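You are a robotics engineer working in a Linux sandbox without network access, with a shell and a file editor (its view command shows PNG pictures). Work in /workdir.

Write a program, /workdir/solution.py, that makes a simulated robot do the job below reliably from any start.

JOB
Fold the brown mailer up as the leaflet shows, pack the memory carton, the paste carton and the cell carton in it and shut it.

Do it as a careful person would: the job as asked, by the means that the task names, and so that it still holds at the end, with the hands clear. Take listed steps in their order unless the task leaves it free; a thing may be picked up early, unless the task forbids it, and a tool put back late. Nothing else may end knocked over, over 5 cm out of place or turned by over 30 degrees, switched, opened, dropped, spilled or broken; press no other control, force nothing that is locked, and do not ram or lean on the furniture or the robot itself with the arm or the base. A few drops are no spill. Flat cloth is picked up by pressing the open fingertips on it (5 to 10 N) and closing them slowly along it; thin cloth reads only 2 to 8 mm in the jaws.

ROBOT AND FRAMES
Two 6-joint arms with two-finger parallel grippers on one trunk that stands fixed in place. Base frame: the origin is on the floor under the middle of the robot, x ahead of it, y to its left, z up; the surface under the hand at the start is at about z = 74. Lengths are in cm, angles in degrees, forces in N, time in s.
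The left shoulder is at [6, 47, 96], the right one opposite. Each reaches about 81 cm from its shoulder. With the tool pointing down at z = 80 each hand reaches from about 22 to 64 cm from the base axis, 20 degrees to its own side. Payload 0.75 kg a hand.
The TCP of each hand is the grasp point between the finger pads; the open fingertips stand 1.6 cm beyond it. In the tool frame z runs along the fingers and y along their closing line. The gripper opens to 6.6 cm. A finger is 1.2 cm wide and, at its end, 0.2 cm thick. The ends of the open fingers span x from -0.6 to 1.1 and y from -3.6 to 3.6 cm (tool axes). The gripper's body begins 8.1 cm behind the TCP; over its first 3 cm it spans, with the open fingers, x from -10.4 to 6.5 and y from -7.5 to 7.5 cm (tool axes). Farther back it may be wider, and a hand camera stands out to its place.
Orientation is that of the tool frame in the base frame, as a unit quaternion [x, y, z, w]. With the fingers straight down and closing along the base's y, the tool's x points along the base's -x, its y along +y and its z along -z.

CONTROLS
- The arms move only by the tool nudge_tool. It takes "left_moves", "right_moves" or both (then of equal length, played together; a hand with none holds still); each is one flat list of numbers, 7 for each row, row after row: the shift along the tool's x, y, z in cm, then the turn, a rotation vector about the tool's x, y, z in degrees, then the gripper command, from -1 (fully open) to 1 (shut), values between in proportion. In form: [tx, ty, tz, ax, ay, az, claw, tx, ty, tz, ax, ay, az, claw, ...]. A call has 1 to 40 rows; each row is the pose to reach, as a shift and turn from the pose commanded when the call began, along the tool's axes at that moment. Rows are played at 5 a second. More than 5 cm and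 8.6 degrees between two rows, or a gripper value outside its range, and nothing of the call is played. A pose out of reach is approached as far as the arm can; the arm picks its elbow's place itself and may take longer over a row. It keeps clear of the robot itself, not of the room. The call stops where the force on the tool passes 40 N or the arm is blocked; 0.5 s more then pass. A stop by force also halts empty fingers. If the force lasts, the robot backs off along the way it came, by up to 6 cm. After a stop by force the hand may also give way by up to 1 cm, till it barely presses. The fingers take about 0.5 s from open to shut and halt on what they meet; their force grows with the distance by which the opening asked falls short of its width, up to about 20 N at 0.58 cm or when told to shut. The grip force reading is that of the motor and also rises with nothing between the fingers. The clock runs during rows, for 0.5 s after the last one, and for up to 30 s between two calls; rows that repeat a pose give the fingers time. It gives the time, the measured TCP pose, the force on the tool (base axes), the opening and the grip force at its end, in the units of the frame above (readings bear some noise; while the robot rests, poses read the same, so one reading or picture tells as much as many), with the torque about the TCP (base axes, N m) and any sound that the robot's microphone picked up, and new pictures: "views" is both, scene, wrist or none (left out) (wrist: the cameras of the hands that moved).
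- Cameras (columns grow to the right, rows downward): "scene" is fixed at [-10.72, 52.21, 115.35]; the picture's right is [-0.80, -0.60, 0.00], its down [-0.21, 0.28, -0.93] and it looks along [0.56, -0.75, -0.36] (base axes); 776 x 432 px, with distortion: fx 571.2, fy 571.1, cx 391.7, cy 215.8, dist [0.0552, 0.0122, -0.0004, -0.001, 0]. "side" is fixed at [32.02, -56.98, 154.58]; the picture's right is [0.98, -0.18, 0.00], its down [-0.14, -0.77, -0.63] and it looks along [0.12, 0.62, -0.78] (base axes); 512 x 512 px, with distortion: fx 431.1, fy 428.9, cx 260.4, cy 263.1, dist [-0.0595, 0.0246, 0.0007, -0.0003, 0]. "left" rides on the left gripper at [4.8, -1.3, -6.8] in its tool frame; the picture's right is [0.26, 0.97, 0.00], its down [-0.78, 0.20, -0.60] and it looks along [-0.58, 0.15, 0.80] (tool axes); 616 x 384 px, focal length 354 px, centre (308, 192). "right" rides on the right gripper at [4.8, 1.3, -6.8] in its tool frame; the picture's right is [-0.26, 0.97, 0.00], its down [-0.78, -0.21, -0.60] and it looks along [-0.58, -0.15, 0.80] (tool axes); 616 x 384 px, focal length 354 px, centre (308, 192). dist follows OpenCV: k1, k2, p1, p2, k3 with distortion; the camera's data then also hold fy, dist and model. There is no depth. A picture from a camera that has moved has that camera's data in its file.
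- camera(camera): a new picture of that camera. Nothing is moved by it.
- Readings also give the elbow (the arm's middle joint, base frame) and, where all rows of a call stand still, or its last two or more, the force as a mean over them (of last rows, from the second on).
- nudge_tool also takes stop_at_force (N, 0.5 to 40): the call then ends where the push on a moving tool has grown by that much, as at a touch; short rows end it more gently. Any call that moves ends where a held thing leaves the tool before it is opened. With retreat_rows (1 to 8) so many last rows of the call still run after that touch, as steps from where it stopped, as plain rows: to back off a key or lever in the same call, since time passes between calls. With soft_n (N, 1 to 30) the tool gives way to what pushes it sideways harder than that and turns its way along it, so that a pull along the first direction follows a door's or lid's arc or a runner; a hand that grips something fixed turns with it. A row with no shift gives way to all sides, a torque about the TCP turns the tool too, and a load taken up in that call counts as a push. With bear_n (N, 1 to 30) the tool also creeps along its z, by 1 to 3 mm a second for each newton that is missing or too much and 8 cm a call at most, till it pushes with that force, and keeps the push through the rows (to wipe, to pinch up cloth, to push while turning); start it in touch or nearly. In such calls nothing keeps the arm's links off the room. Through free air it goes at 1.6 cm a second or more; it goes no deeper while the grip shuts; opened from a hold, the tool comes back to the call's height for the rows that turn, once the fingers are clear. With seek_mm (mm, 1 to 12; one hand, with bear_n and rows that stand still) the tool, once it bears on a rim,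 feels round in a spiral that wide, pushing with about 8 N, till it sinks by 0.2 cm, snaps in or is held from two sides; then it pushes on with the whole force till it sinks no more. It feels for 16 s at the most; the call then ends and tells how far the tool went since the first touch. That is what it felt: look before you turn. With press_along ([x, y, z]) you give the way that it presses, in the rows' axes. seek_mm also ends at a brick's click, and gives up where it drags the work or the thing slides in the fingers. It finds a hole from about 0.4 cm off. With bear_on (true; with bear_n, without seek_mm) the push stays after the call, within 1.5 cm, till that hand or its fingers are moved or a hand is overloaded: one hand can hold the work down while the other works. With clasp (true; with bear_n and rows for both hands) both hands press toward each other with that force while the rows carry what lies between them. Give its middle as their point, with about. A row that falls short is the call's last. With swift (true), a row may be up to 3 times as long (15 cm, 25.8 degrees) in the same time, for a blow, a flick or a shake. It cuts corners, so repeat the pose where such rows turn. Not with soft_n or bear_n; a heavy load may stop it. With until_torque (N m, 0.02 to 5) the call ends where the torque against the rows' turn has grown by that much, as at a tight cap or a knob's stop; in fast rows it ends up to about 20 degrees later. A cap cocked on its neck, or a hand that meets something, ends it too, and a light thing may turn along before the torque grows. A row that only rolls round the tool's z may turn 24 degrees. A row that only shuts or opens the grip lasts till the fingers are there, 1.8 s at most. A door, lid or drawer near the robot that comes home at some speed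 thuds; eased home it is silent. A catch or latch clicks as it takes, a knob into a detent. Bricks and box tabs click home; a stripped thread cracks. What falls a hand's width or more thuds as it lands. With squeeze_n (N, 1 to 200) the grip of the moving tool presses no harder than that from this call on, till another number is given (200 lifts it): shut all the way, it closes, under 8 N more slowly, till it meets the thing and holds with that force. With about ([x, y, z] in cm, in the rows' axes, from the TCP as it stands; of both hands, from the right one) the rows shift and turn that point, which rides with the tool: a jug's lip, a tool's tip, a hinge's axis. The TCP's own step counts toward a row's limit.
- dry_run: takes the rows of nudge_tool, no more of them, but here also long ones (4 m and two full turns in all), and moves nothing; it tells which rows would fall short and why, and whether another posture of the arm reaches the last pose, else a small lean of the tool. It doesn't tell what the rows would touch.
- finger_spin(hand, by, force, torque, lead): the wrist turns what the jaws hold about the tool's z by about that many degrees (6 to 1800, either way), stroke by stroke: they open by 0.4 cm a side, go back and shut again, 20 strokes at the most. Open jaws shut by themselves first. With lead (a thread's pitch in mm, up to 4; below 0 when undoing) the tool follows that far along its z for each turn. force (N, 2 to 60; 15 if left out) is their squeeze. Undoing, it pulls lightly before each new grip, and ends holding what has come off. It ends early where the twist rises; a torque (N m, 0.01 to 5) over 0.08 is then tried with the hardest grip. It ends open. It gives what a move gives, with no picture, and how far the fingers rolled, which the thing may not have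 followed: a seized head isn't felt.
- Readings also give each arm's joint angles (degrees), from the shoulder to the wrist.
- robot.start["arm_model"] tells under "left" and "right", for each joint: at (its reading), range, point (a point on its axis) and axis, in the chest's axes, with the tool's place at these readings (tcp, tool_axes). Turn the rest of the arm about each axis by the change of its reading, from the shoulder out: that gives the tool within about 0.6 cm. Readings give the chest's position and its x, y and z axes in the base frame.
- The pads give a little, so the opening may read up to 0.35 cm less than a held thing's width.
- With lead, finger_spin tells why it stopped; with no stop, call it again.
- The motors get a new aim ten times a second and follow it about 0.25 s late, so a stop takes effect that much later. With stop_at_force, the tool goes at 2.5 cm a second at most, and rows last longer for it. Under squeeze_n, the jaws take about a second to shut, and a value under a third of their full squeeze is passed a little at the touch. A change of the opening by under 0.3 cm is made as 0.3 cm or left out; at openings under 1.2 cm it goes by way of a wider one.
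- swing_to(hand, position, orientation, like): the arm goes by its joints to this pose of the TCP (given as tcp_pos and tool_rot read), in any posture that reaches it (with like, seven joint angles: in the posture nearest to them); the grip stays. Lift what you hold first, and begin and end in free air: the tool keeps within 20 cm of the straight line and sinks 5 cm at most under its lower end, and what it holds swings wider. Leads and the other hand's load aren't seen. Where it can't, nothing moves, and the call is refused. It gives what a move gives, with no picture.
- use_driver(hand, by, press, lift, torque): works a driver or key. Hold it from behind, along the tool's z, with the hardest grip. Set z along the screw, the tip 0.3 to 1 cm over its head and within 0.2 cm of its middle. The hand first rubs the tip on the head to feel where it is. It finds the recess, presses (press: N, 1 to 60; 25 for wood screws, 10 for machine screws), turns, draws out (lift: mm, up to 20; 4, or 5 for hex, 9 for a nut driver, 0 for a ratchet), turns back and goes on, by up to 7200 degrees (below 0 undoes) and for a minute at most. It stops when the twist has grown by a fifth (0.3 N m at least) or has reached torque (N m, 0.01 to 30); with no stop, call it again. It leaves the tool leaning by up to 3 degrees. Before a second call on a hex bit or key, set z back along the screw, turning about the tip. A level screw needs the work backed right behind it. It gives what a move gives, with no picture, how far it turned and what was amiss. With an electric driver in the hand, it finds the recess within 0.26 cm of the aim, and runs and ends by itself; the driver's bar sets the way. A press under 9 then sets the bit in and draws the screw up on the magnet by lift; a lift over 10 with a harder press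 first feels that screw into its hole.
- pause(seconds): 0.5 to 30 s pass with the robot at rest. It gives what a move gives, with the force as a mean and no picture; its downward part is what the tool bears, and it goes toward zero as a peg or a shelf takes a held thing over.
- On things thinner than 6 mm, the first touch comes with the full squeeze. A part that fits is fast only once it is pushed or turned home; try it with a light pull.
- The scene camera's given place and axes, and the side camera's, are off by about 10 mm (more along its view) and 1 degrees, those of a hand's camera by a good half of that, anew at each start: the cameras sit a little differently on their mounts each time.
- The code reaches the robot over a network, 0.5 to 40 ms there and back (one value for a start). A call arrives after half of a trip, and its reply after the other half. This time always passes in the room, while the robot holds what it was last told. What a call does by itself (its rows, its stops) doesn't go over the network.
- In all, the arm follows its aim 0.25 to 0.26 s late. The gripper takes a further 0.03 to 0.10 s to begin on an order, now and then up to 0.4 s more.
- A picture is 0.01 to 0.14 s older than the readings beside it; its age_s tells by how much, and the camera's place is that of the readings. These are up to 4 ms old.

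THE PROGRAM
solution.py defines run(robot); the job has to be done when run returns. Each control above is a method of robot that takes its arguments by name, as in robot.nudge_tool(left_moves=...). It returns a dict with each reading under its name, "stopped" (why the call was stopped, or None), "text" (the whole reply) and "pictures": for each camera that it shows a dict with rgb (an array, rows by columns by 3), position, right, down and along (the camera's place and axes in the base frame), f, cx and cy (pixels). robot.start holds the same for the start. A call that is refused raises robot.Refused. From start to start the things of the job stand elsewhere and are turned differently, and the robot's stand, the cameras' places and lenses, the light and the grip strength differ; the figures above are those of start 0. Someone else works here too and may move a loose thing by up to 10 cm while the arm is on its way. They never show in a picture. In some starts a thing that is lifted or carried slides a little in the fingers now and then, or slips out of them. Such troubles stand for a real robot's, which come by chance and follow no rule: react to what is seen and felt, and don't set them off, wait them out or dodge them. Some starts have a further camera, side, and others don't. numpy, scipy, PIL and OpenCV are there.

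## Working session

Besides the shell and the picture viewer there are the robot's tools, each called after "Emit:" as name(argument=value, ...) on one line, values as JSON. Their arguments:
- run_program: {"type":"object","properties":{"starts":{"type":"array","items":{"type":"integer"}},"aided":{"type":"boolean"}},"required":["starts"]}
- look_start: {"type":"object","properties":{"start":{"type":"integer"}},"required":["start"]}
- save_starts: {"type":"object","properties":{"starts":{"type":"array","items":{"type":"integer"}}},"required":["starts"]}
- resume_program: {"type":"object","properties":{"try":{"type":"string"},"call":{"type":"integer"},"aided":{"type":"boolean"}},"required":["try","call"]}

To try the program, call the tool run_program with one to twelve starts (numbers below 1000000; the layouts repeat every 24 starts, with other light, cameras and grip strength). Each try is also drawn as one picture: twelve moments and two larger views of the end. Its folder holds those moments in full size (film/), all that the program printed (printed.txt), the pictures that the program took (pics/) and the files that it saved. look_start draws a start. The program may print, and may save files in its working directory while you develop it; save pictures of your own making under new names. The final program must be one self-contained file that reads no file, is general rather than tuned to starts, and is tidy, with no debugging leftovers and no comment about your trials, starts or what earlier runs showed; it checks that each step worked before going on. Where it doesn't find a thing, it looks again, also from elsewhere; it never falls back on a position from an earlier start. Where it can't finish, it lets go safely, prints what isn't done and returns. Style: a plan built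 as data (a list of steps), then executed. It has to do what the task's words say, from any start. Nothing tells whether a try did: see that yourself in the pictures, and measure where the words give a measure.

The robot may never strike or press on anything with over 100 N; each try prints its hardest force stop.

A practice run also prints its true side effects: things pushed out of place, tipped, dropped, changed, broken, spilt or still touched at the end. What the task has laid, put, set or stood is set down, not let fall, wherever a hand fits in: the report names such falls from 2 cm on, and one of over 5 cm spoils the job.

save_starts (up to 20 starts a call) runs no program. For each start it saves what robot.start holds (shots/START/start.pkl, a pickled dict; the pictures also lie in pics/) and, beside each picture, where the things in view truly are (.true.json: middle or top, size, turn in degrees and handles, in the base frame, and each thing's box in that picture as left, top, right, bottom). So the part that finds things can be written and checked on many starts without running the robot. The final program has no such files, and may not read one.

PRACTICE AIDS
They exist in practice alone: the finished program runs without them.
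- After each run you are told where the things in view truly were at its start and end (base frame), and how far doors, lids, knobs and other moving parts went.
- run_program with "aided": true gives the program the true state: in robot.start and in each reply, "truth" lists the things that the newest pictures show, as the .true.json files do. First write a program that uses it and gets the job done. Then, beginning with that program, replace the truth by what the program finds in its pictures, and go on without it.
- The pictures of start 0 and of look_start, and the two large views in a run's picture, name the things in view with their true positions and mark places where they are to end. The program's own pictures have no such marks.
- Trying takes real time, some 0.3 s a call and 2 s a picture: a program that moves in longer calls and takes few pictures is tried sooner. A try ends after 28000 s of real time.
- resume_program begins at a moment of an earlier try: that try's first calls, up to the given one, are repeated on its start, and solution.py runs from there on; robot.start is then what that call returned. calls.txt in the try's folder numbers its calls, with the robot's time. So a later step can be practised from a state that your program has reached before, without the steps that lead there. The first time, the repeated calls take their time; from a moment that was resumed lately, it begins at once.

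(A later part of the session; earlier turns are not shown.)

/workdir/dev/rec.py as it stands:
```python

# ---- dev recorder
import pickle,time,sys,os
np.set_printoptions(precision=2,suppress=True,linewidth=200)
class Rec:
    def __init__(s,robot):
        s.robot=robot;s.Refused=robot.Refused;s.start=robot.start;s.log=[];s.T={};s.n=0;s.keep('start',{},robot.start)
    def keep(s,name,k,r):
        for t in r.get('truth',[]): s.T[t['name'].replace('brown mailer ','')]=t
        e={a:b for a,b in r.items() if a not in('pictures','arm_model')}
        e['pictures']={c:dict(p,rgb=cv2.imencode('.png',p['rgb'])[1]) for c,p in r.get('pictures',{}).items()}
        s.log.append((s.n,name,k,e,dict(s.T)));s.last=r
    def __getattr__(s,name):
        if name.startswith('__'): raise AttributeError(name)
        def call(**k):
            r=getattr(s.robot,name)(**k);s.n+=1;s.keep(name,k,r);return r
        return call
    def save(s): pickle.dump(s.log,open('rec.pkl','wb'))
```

```bash
cd /workdir; ls; wc -l src/*.py dev/*.py; cat dev/x.sh
```

```text
dev
pics
runs
shots
solution.py
src
start0
   141 src/bench.py
   434 src/core.py
   365 src/fold.py
   174 src/layout.py
   157 src/model.py
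   234 src/pack.py
   177 src/plan.py
   273 src/sight.py
    34 dev/cal.py
    60 dev/clear.py
   389 dev/core_old.py
    31 dev/exp_pinch.py
    29 dev/fake.py
    39 dev/fake2.py
    54 dev/finger.py
    56 dev/flat.py
    64 dev/h.py
    29 dev/keep.py
    17 dev/kin.py
     5 dev/lg.py
    37 dev/lib0.py
    91 dev/lib1.py
    80 dev/lib2.py
    25 dev/maps.py
    75 dev/model_old.py
    17 dev/mont.py
   357 dev/ops.py
    84 dev/ops_old.py
     5 dev/q.py
    18 dev/rec.py
    53 dev/sim.py
    36 dev/v.py
  3640 total
#!/bin/bash
# x.sh [job.py ...]: solution = src/* (+ recorder + jobs)
cd /workdir; cat src/{core,model,sight,bench,layout,fold,pack,plan}.py > solution.py
if [ -n "$1" ]; then cat dev/rec.py "$@" >> solution.py; fi
```

```bash
cd /workdir; cat src/core.py
```

```text
"""Folds the brown mailer, packs the three cartons in it and shuts it."""
import re
from contextlib import contextmanager, suppress
from copy import copy
from dataclasses import dataclass, field, replace
from functools import partial
from itertools import product
from typing import Callable

import cv2
import numpy as np
from scipy.ndimage import map_coordinates
from scipy.spatial.transform import Rotation

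# ---------------------------------------------------------------- geometry

TABLE = 74.0
SIDES = {"left": 1, "right": -1}
OTHER = {"left": "right", "right": "left"}


class Failed(Exception):
    """A step did not come out as it should."""


class Unreachable(Failed):
    """No way was found to make a move."""


class Stopped(Failed):
    """The robot ended a move early."""


def vec(*values):
    return np.array(values, float)


def unit(v):
    return np.asarray(v, float) / np.linalg.norm(v)


def sin(degrees):
    return np.sin(np.radians(degrees))


def cos(degrees):
    return np.cos(np.radians(degrees))


def wrap(degrees):
    return (degrees + 180) % 360 - 180


def rot_x(a):
    c, s = cos(a), sin(a)
    return np.array([[1, 0, 0], [0, c, -s], [0, s, c]])


def rot_y(a):
    c, s = cos(a), sin(a)
    return np.array([[c, 0, s], [0, 1, 0], [-s, 0, c]])


def rot_z(a):
    c, s = cos(a), sin(a)
    return np.array([[c, -s, 0], [s, c, 0], [0, 0, 1]])


def rot(vector):
    return Rotation.from_rotvec(vector, degrees=True).as_matrix()


def turn_between(a, b):
    """Rotation vector in degrees, in the axes of a, that leads from a to b."""
    return Rotation.from_matrix(a.T @ b).as_rotvec(degrees=True)


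def heading(azimuth):
    return vec(cos(azimuth), sin(azimuth), 0)


def facing(along, closing):
    """Tool axes with the fingers `along`, closing as nearly along `closing` as may be."""
    y = unit(closing - along * (closing @ along))
    return np.column_stack([np.cross(y, along), y, along])


def aim(azimuth, tilt, camera):
    """Tool axes: down with the hand camera toward the azimuth `camera`, then
    tilted so that the fingertips lead toward `azimuth`."""
    x = heading(camera)
    down = np.column_stack([x, np.cross([0, 0, -1], x), [0, 0, -1]])
    return rot(heading(azimuth - 90) * tilt) @ down


# ---------------------------------------------------------------- the arms

UPPER_ARM = vec(5.955, 0, 30)
FOREARM = 30.0
WRIST_TO_TCP = 19.97
OPEN = 6.6
JOINT_LOW = vec(-170, -100, 16, -172, 6, -172)
JOINT_HIGH = vec(170, 68, 174, 172, 123, 172)
JOINT_ROOM = vec(20, 6, 14, 50, 14, 25)
JOINT_STIFFNESS = vec(43, 265, 227, 10, 37, 10.4)
LAG_FORWARD = vec(0.12, 0.45, 0.35, 0.0, 0.25, 0.3)
LAG_BACKWARD = vec(0.05, -0.8, -0.5, -0.4, -0.25, -0.2)

# Balls (x, y, z, radius) about the TCP that have to stay off the robot's base,
# the base's front edge (x, z), and the gripper's corners that may meet the table.
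HAND_BALLS = np.array([[x, y * s, z, r] for s in (1, -1) for x, y, z, r in (
    (0, 0, 2.2, 2.4), (0, 3.6, -4.6, 3.9), (0, 5.2, -8.6, 3.6), (5.4, 1.4, -8, 1.5),
    (-10, 1, -11.1, 2.3), (-0.6, 0, -18.4, 4.8), (0, 0, -14, 4.2), (0.2, 3.5, -0.2, 2.1))])
BASE_EDGE = vec(16.7, 82.3)
HAND_CORNERS = np.array([[x, y * s, z] for s in (1, -1) for x, y, z in (
    (2, 7.5, -8.1), (-2, 7.5, -8.1), (6.3, 2.5, -7.5), (-11, 3, -11))])


def shoulder(side):
    return vec(6, 47 * SIDES[side], 96)


def forward(side, q, jacobian=False):
    """TCP position and tool axes for six joint angles."""
    g, root = -SIDES[side], shoulder(side)
    waist = rot_z(g * q[0])
    upper = waist @ rot_y(q[1])
    lower = upper @ rot_y(q[2])
    rolled = lower @ rot_z(g * q[3])
    hand = rolled @ rot_y(q[4])
    elbow = root + upper @ UPPER_ARM
    wrist = elbow + lower[:, 2] * FOREARM
    tcp = wrist + hand[:, 2] * WRIST_TO_TCP
    if not jacobian:
        return tcp, hand @ rot_z(g * q[5])
    axes = np.array([g * waist[:, 2], waist[:, 1], upper[:, 1],
                     g * lower[:, 2], rolled[:, 1], g * hand[:, 2]])
    return axes, np.array([root, root, elbow, wrist, wrist, wrist])


def inverse(side, tcp, axes):
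    """Joint angles, elbow up, for a tool pose; None beyond the arm's length."""
    g, length = -SIDES[side], np.linalg.norm(UPPER_ARM)
    wrist = tcp - axes[:, 2] * WRIST_TO_TCP - shoulder(side)
    bend = (wrist @ wrist - length ** 2 - FOREARM ** 2) / (2 * FOREARM * length)
    if abs(bend) > 1:
        return None
    bend = np.degrees(np.arccos(bend))
    crank = np.degrees(np.arctan2(UPPER_ARM[0], UPPER_ARM[2]))
    waist = np.degrees(np.arctan2(wrist[1], wrist[0]))
    lift = np.degrees(np.arctan2(np.hypot(*wrist[:2]), wrist[2])
                      - np.arctan2(FOREARM * sin(bend), length + FOREARM * cos(bend))) - crank
    w = (rot_z(waist) @ rot_y(lift + bend + crank)).T @ axes
    hand = np.degrees([g * np.arctan2(w[1, 2], w[0, 2]), np.arccos(np.clip(w[2, 2], -1, 1)),
                       g * np.arctan2(w[2, 1], -w[2, 0])])
    return np.r_[g * waist, lift, bend + crank, hand]


@dataclass
class Hand:
    """Where a hand is to be. `tip` is the point between the fingertips, or,
    with `finger` = +-1, the inner edge of the fingertip on that side of the
    tool's y. `push` is the force to put on what the tip touches."""
    tip: np.ndarray
    axes: np.ndarray
    width: float = 0.0
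    finger: int = 0
    push: np.ndarray = field(default_factory=lambda: np.zeros(3))
    shut: bool = False

    @property
    def lever(self):
        return self.axes @ vec(0.31, self.finger * self.width / 2, 1.6)

    @property
    def tcp(self):
        return self.tip - self.lever

    @property
    def claw(self):
        return 1.0 if self.shut else float(np.clip(1 - 2 * self.width / OPEN, -1, 1))

    def by_finger(self, finger):
        other = replace(self, finger=finger)
        return replace(other, tip=self.tcp + other.lever)

    def moved(self, shift, **changes):
        return replace(self, tip=self.tip + shift, **changes)

    def raised(self, height, **changes):
        return self.moved(vec(0, 0, height), push=np.zeros(3), **changes)

    def backed(self, distance, **changes):
        return self.moved(-self.axes[:, 2] * distance, push=np.zeros(3), **changes)

    def pushing(self, force):
        """The same pose, bearing down with this force."""
        return replace(self, push=vec(0, 0, -force))

    def opened(self, width):
        return replace(self.by_finger(0), width=width, shut=False, push=np.zeros(3))

    def toward(self, end, part):
        """The pose that lies this part of the way to `end`."""
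        start = self.by_finger(end.finger)
        return replace(end, tip=start.tip + (end.tip - start.tip) * part,
                       axes=start.axes @ rot(turn_between(start.axes, end.axes) * part),
                       width=start.width + (end.width - start.width) * part,
                       push=start.push + (end.push - start.push) * part)


def camera_pose(picture):
    axes = np.column_stack([picture["right"], picture["down"], picture["along"]])
    return vec(*picture["position"]), Rotation.from_matrix(axes).as_matrix()


class Arm:
    """One arm: how its readings differ from the truth, and what it was last told."""

    def __init__(self, side, reading):
        self.side = side
        self.offset = np.zeros(6)
        self.shift = np.zeros(3)
        self.drift = np.zeros(6)
        self.take(reading)
        self.restart()
        (tcp, tool), (eye, axes) = self.read, camera_pose(reading["pictures"][side])
        self.lens = tool.T @ (eye - tcp), tool.T @ axes

    def take(self, reading):
        self.read = (vec(*reading[self.side + "_tcp_pos"]),
                     Rotation.from_quat(reading[self.side + "_tool_rot"]).as_matrix())
        self.width = reading[self.side + "_grip_width"]
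        self.force = vec(*reading[self.side + "_wrist_force"])

    def restart(self):
        """After a stop the robot's command is the pose that it measures."""
        self.command = self.read
        self.goal = self.now()

    def true_pose(self, read):
        tcp, axes = forward(self.side, inverse(self.side, *read) + self.offset)
        return tcp + self.shift, axes

    def now(self, finger=0):
        tcp, axes = self.true_pose(self.read)
        hand = Hand(tcp, axes, self.width, finger)
        return hand.moved(hand.lever)

    def joints(self, hand):
        """True joint angles for a pose, or None where the arm can't take it."""
        q = inverse(self.side, hand.tcp - self.shift, hand.axes)
        if q is None or (q - self.offset < JOINT_LOW).any() or (q - self.offset > JOINT_HIGH).any():
            return None
        return q

    def ease(self, hands):
        """How well the arm can follow these poses: below 0 not at all, 1 with room to spare."""
        worst, last = 1.0, None
        for hand in hands:
            q = inverse(self.side, hand.tcp - self.shift, hand.axes)
            if q is None:
                return -9.0
            q, tcp = q - self.offset, hand.tcp
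            gap = (tcp + HAND_BALLS[:, :3] @ hand.axes.T)[:, ::2] - BASE_EDGE
            base = np.linalg.norm(np.maximum(gap, 0), axis=1) + np.minimum(gap.max(1), 0)
            table = tcp[2] + (HAND_CORNERS @ hand.axes[2]).min() - TABLE
            worst = min(worst, *(np.minimum(q - JOINT_LOW, JOINT_HIGH - q) / JOINT_ROOM),
                        ((base - HAND_BALLS[:, 3]).min() - 0.5) / 2, (table - 0.5) / 1.5)
            if last is not None and np.abs(q - last).max() > 150:
                return -9.0
            last = q
        return worst

    def flight(self, start, goal, count=None):
        """Poses from start to goal by way of the joints, never below the tip's straight line."""
        start, last = start.by_finger(goal.finger), self.joints(goal)
        first = inverse(self.side, start.tcp - self.shift, start.axes)
        if first is None or last is None:
            raise Failed(f"the {self.side} arm can't reach {goal.tip.round(1)}")
        count = count or 1 + int(max(np.abs(last - first).max() / 7, np.linalg.norm(goal.tip - start.tip) / 4))
        poses = []
        for part in np.arange(1, count + 1) / count:
            tcp, axes = forward(self.side, first + (last - first) * part)
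            hand = replace(goal, tip=tcp + self.shift, axes=axes)
            hand = hand.moved(hand.lever)
            poses.append(hand.raised(max(start.toward(goal, part).tip[2] - hand.tip[2], 0)))
        return poses

    def give(self, q, hand):
        """How far the soft joints must be led on to exert the hand's push."""
        axes, points = forward(self.side, q, jacobian=True)
        torque = (np.cross(hand.tip - points, hand.push) * axes).sum(1) / 100
        return np.degrees(torque / JOINT_STIFFNESS)

    def commands(self, hands):
        """Poses to ask for so that the arm truly passes through these."""
        last = inverse(self.side, self.goal.tcp - self.shift, self.goal.axes)
        last = last + self.give(last, self.goal)
        poses, drift = [], self.drift
        for hand in hands:
            q = self.joints(hand)
            if q is None:
                raise Failed(f"the {self.side} arm can't reach {hand.tip.round(1)}")
            q = q + self.give(q, hand)
            drift = np.clip(drift + wrap(q - last) / 0.1, -1, 1)
            lag = (LAG_FORWARD + LAG_BACKWARD + drift * (LAG_FORWARD - LAG_BACKWARD)) / 2
            poses.append(forward(self.side, q - self.offset + lag))
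            last = q
        self.drift = drift
        return poses


class Body:
    """Both arms, moved by true fingertip poses in the base frame."""

    def __init__(self, robot):
        self.robot = robot
        self.reply = robot.start
        self.arms = {side: Arm(side, robot.start) for side in SIDES}
        self.clicks = 0
        self.carrying = False

    def __getitem__(self, side):
        return self.arms[side]

    def note(self, reply):
        self.reply = reply
        for arm in self.arms.values():
            arm.take(reply)
        self.clicks += "click" in reply["text"]

    def wait(self, seconds):
        self.note(self.robot.pause(seconds=seconds))

    def choose(self, side, poses, *choices, room=lambda hands: 1):
        """The first values among the choices with which `poses` comes easily to the arm.
        `room` rates the poses' distance from other things as Arm.ease does the joints'."""
        best = (-np.inf, None)
        for ranks in product(*(range(len(values)) for values in choices)):
            values, handicap = [options[rank] for options, rank in zip(choices, ranks)], 0.04 * sum(ranks)
            if 1 - handicap > best[0]:
                ease = self[side].ease(hands := poses(*values))
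                if ease > 0 and (ease := min(ease, room(hands))) > 0 and ease - handicap > best[0]:
                    best = (ease - handicap, values)
        if best[1] is None:
            raise Unreachable(f"the {side} arm can't reach {hands[-1].tip.round(1)}")
        return best[1]

    def move(self, step=3.0, turn=7.0, dwell=0, squeeze=None, swift=False, **ways):
        """Leads each hand named through its list of poses, in step with the other."""
        ways = {side: way if isinstance(way, list) else [way] for side, way in ways.items()}
        rows = {side: [self[side].goal] for side in ways}
        for k in range(max(map(len, ways.values()))):
            legs = {side: (rows[side][-1], way[min(k, len(way) - 1)]) for side, way in ways.items()}
            count = max(max(np.linalg.norm(b.tip - a.by_finger(b.finger).tip) / step,
                            np.linalg.norm(turn_between(a.axes, b.axes)) / turn,
                            np.linalg.norm(b.push - a.push) / 5, 1) for a, b in legs.values())
            count = int(np.ceil(count - 1e-6))
            for side, (a, b) in legs.items():
                rows[side] += [a.toward(b, (i + 1) / count) for i in range(count)]
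        self.play({side: way[1:] + way[-1:] * dwell for side, way in rows.items()}, squeeze, swift)

    def play(self, rows, squeeze=None, swift=False):
        """Sends rows of hand poses. Where card merely slides in the fingers the
        robot stops and drops both hands' aims; they are then taken up again."""
        poses = {side: self[side].commands(way) for side, way in rows.items()}
        todo = [{side: (*poses[side][k], way[k]) for side, way in rows.items()}
                for k in range(len(next(iter(rows.values()))))]
        options = {name: value for name, value in (("squeeze_n", squeeze), ("swift", swift)) if value}
        slides = 0
        while todo:
            todo = self.split(todo, 3 if swift else 1)
            aims = {side: (*arm.command, arm.goal) for side, arm in self.arms.items()}
            try:
                self.send(todo[:40], options)
                todo = todo[40:]
            except Stopped as stop:
                row, slides = re.search(r"row (\d+).*left the tool", str(stop)), slides + 1
                if row is None or slides > 3 or self.carrying:
                    raise
                todo = [{**aims, **step} for step in todo[max(int(row[1]) - 1, 0):]]

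    def split(self, todo, stride):
        """The same way in rows that are short enough for the robot."""
        last, plan = {side: arm.command for side, arm in self.arms.items()}, []
        for step in todo:
            legs = {side: (tcp - last[side][0], turn_between(last[side][1], axes))
                    for side, (tcp, axes, _) in step.items()}
            count = 1 + int(max(max(np.linalg.norm(shift) / 4.9, np.linalg.norm(turn) / 8.5)
                                for shift, turn in legs.values()) / stride)
            plan += [{side: (last[side][0] + shift * part, last[side][1] @ rot(turn * part), step[side][2])
                      for side, (shift, turn) in legs.items()} for part in np.arange(1, count + 1) / count]
            last = step
        return plan

    def send(self, plan, options):
        call = dict(options)
        for side in plan[0]:
            origin, frame = self[side].command
            call[side + "_moves"] = [
                float(value) for tcp, axes, hand in (row[side] for row in plan)
                for value in (*frame.T @ (tcp - origin), *turn_between(frame, axes), hand.claw)]
        try:
            self.note(self.robot.nudge_tool(**call))
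        except self.robot.Refused as refusal:
            raise Failed(str(refusal)) from refusal
        text = self.reply["text"]
        why = self.reply["stopped"] or next(
            (words for words in ("out of reach", "meet the robot") if words in text), None)
        if why:
            for arm in self.arms.values():
                arm.restart()
            raise Stopped(str(why))
        for side, (tcp, axes, hand) in plan[-1].items():
            self[side].command, self[side].goal = (tcp, axes), hand

    def swing(self, dwell=0, **goals):
        """Takes each hand named through free air to its goal."""
        count = max(len(self[side].flight(self[side].goal, goal)) for side, goal in goals.items())
        rows = {side: self[side].flight(self[side].goal, goal, count) for side, goal in goals.items()}
        self.play({side: way + way[-1:] * dwell for side, way in rows.items()})


class Frame:
    """Axes in which poses are written. Mirrored axes turn the left hand's poses into the right hand's."""

    def __init__(self, origin, axes):
        self.origin, self.axes = origin, axes
        self.sign = int(np.sign(np.linalg.det(axes)))

    def __call__(self, tip, axes, width=0.0, finger=0, push=(0, 0, 0), shut=False):
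        return Hand(self.origin + self.axes @ tip, self.axes @ axes * (1, self.sign, 1),
                    width, finger * self.sign, self.axes @ push, shut)
```

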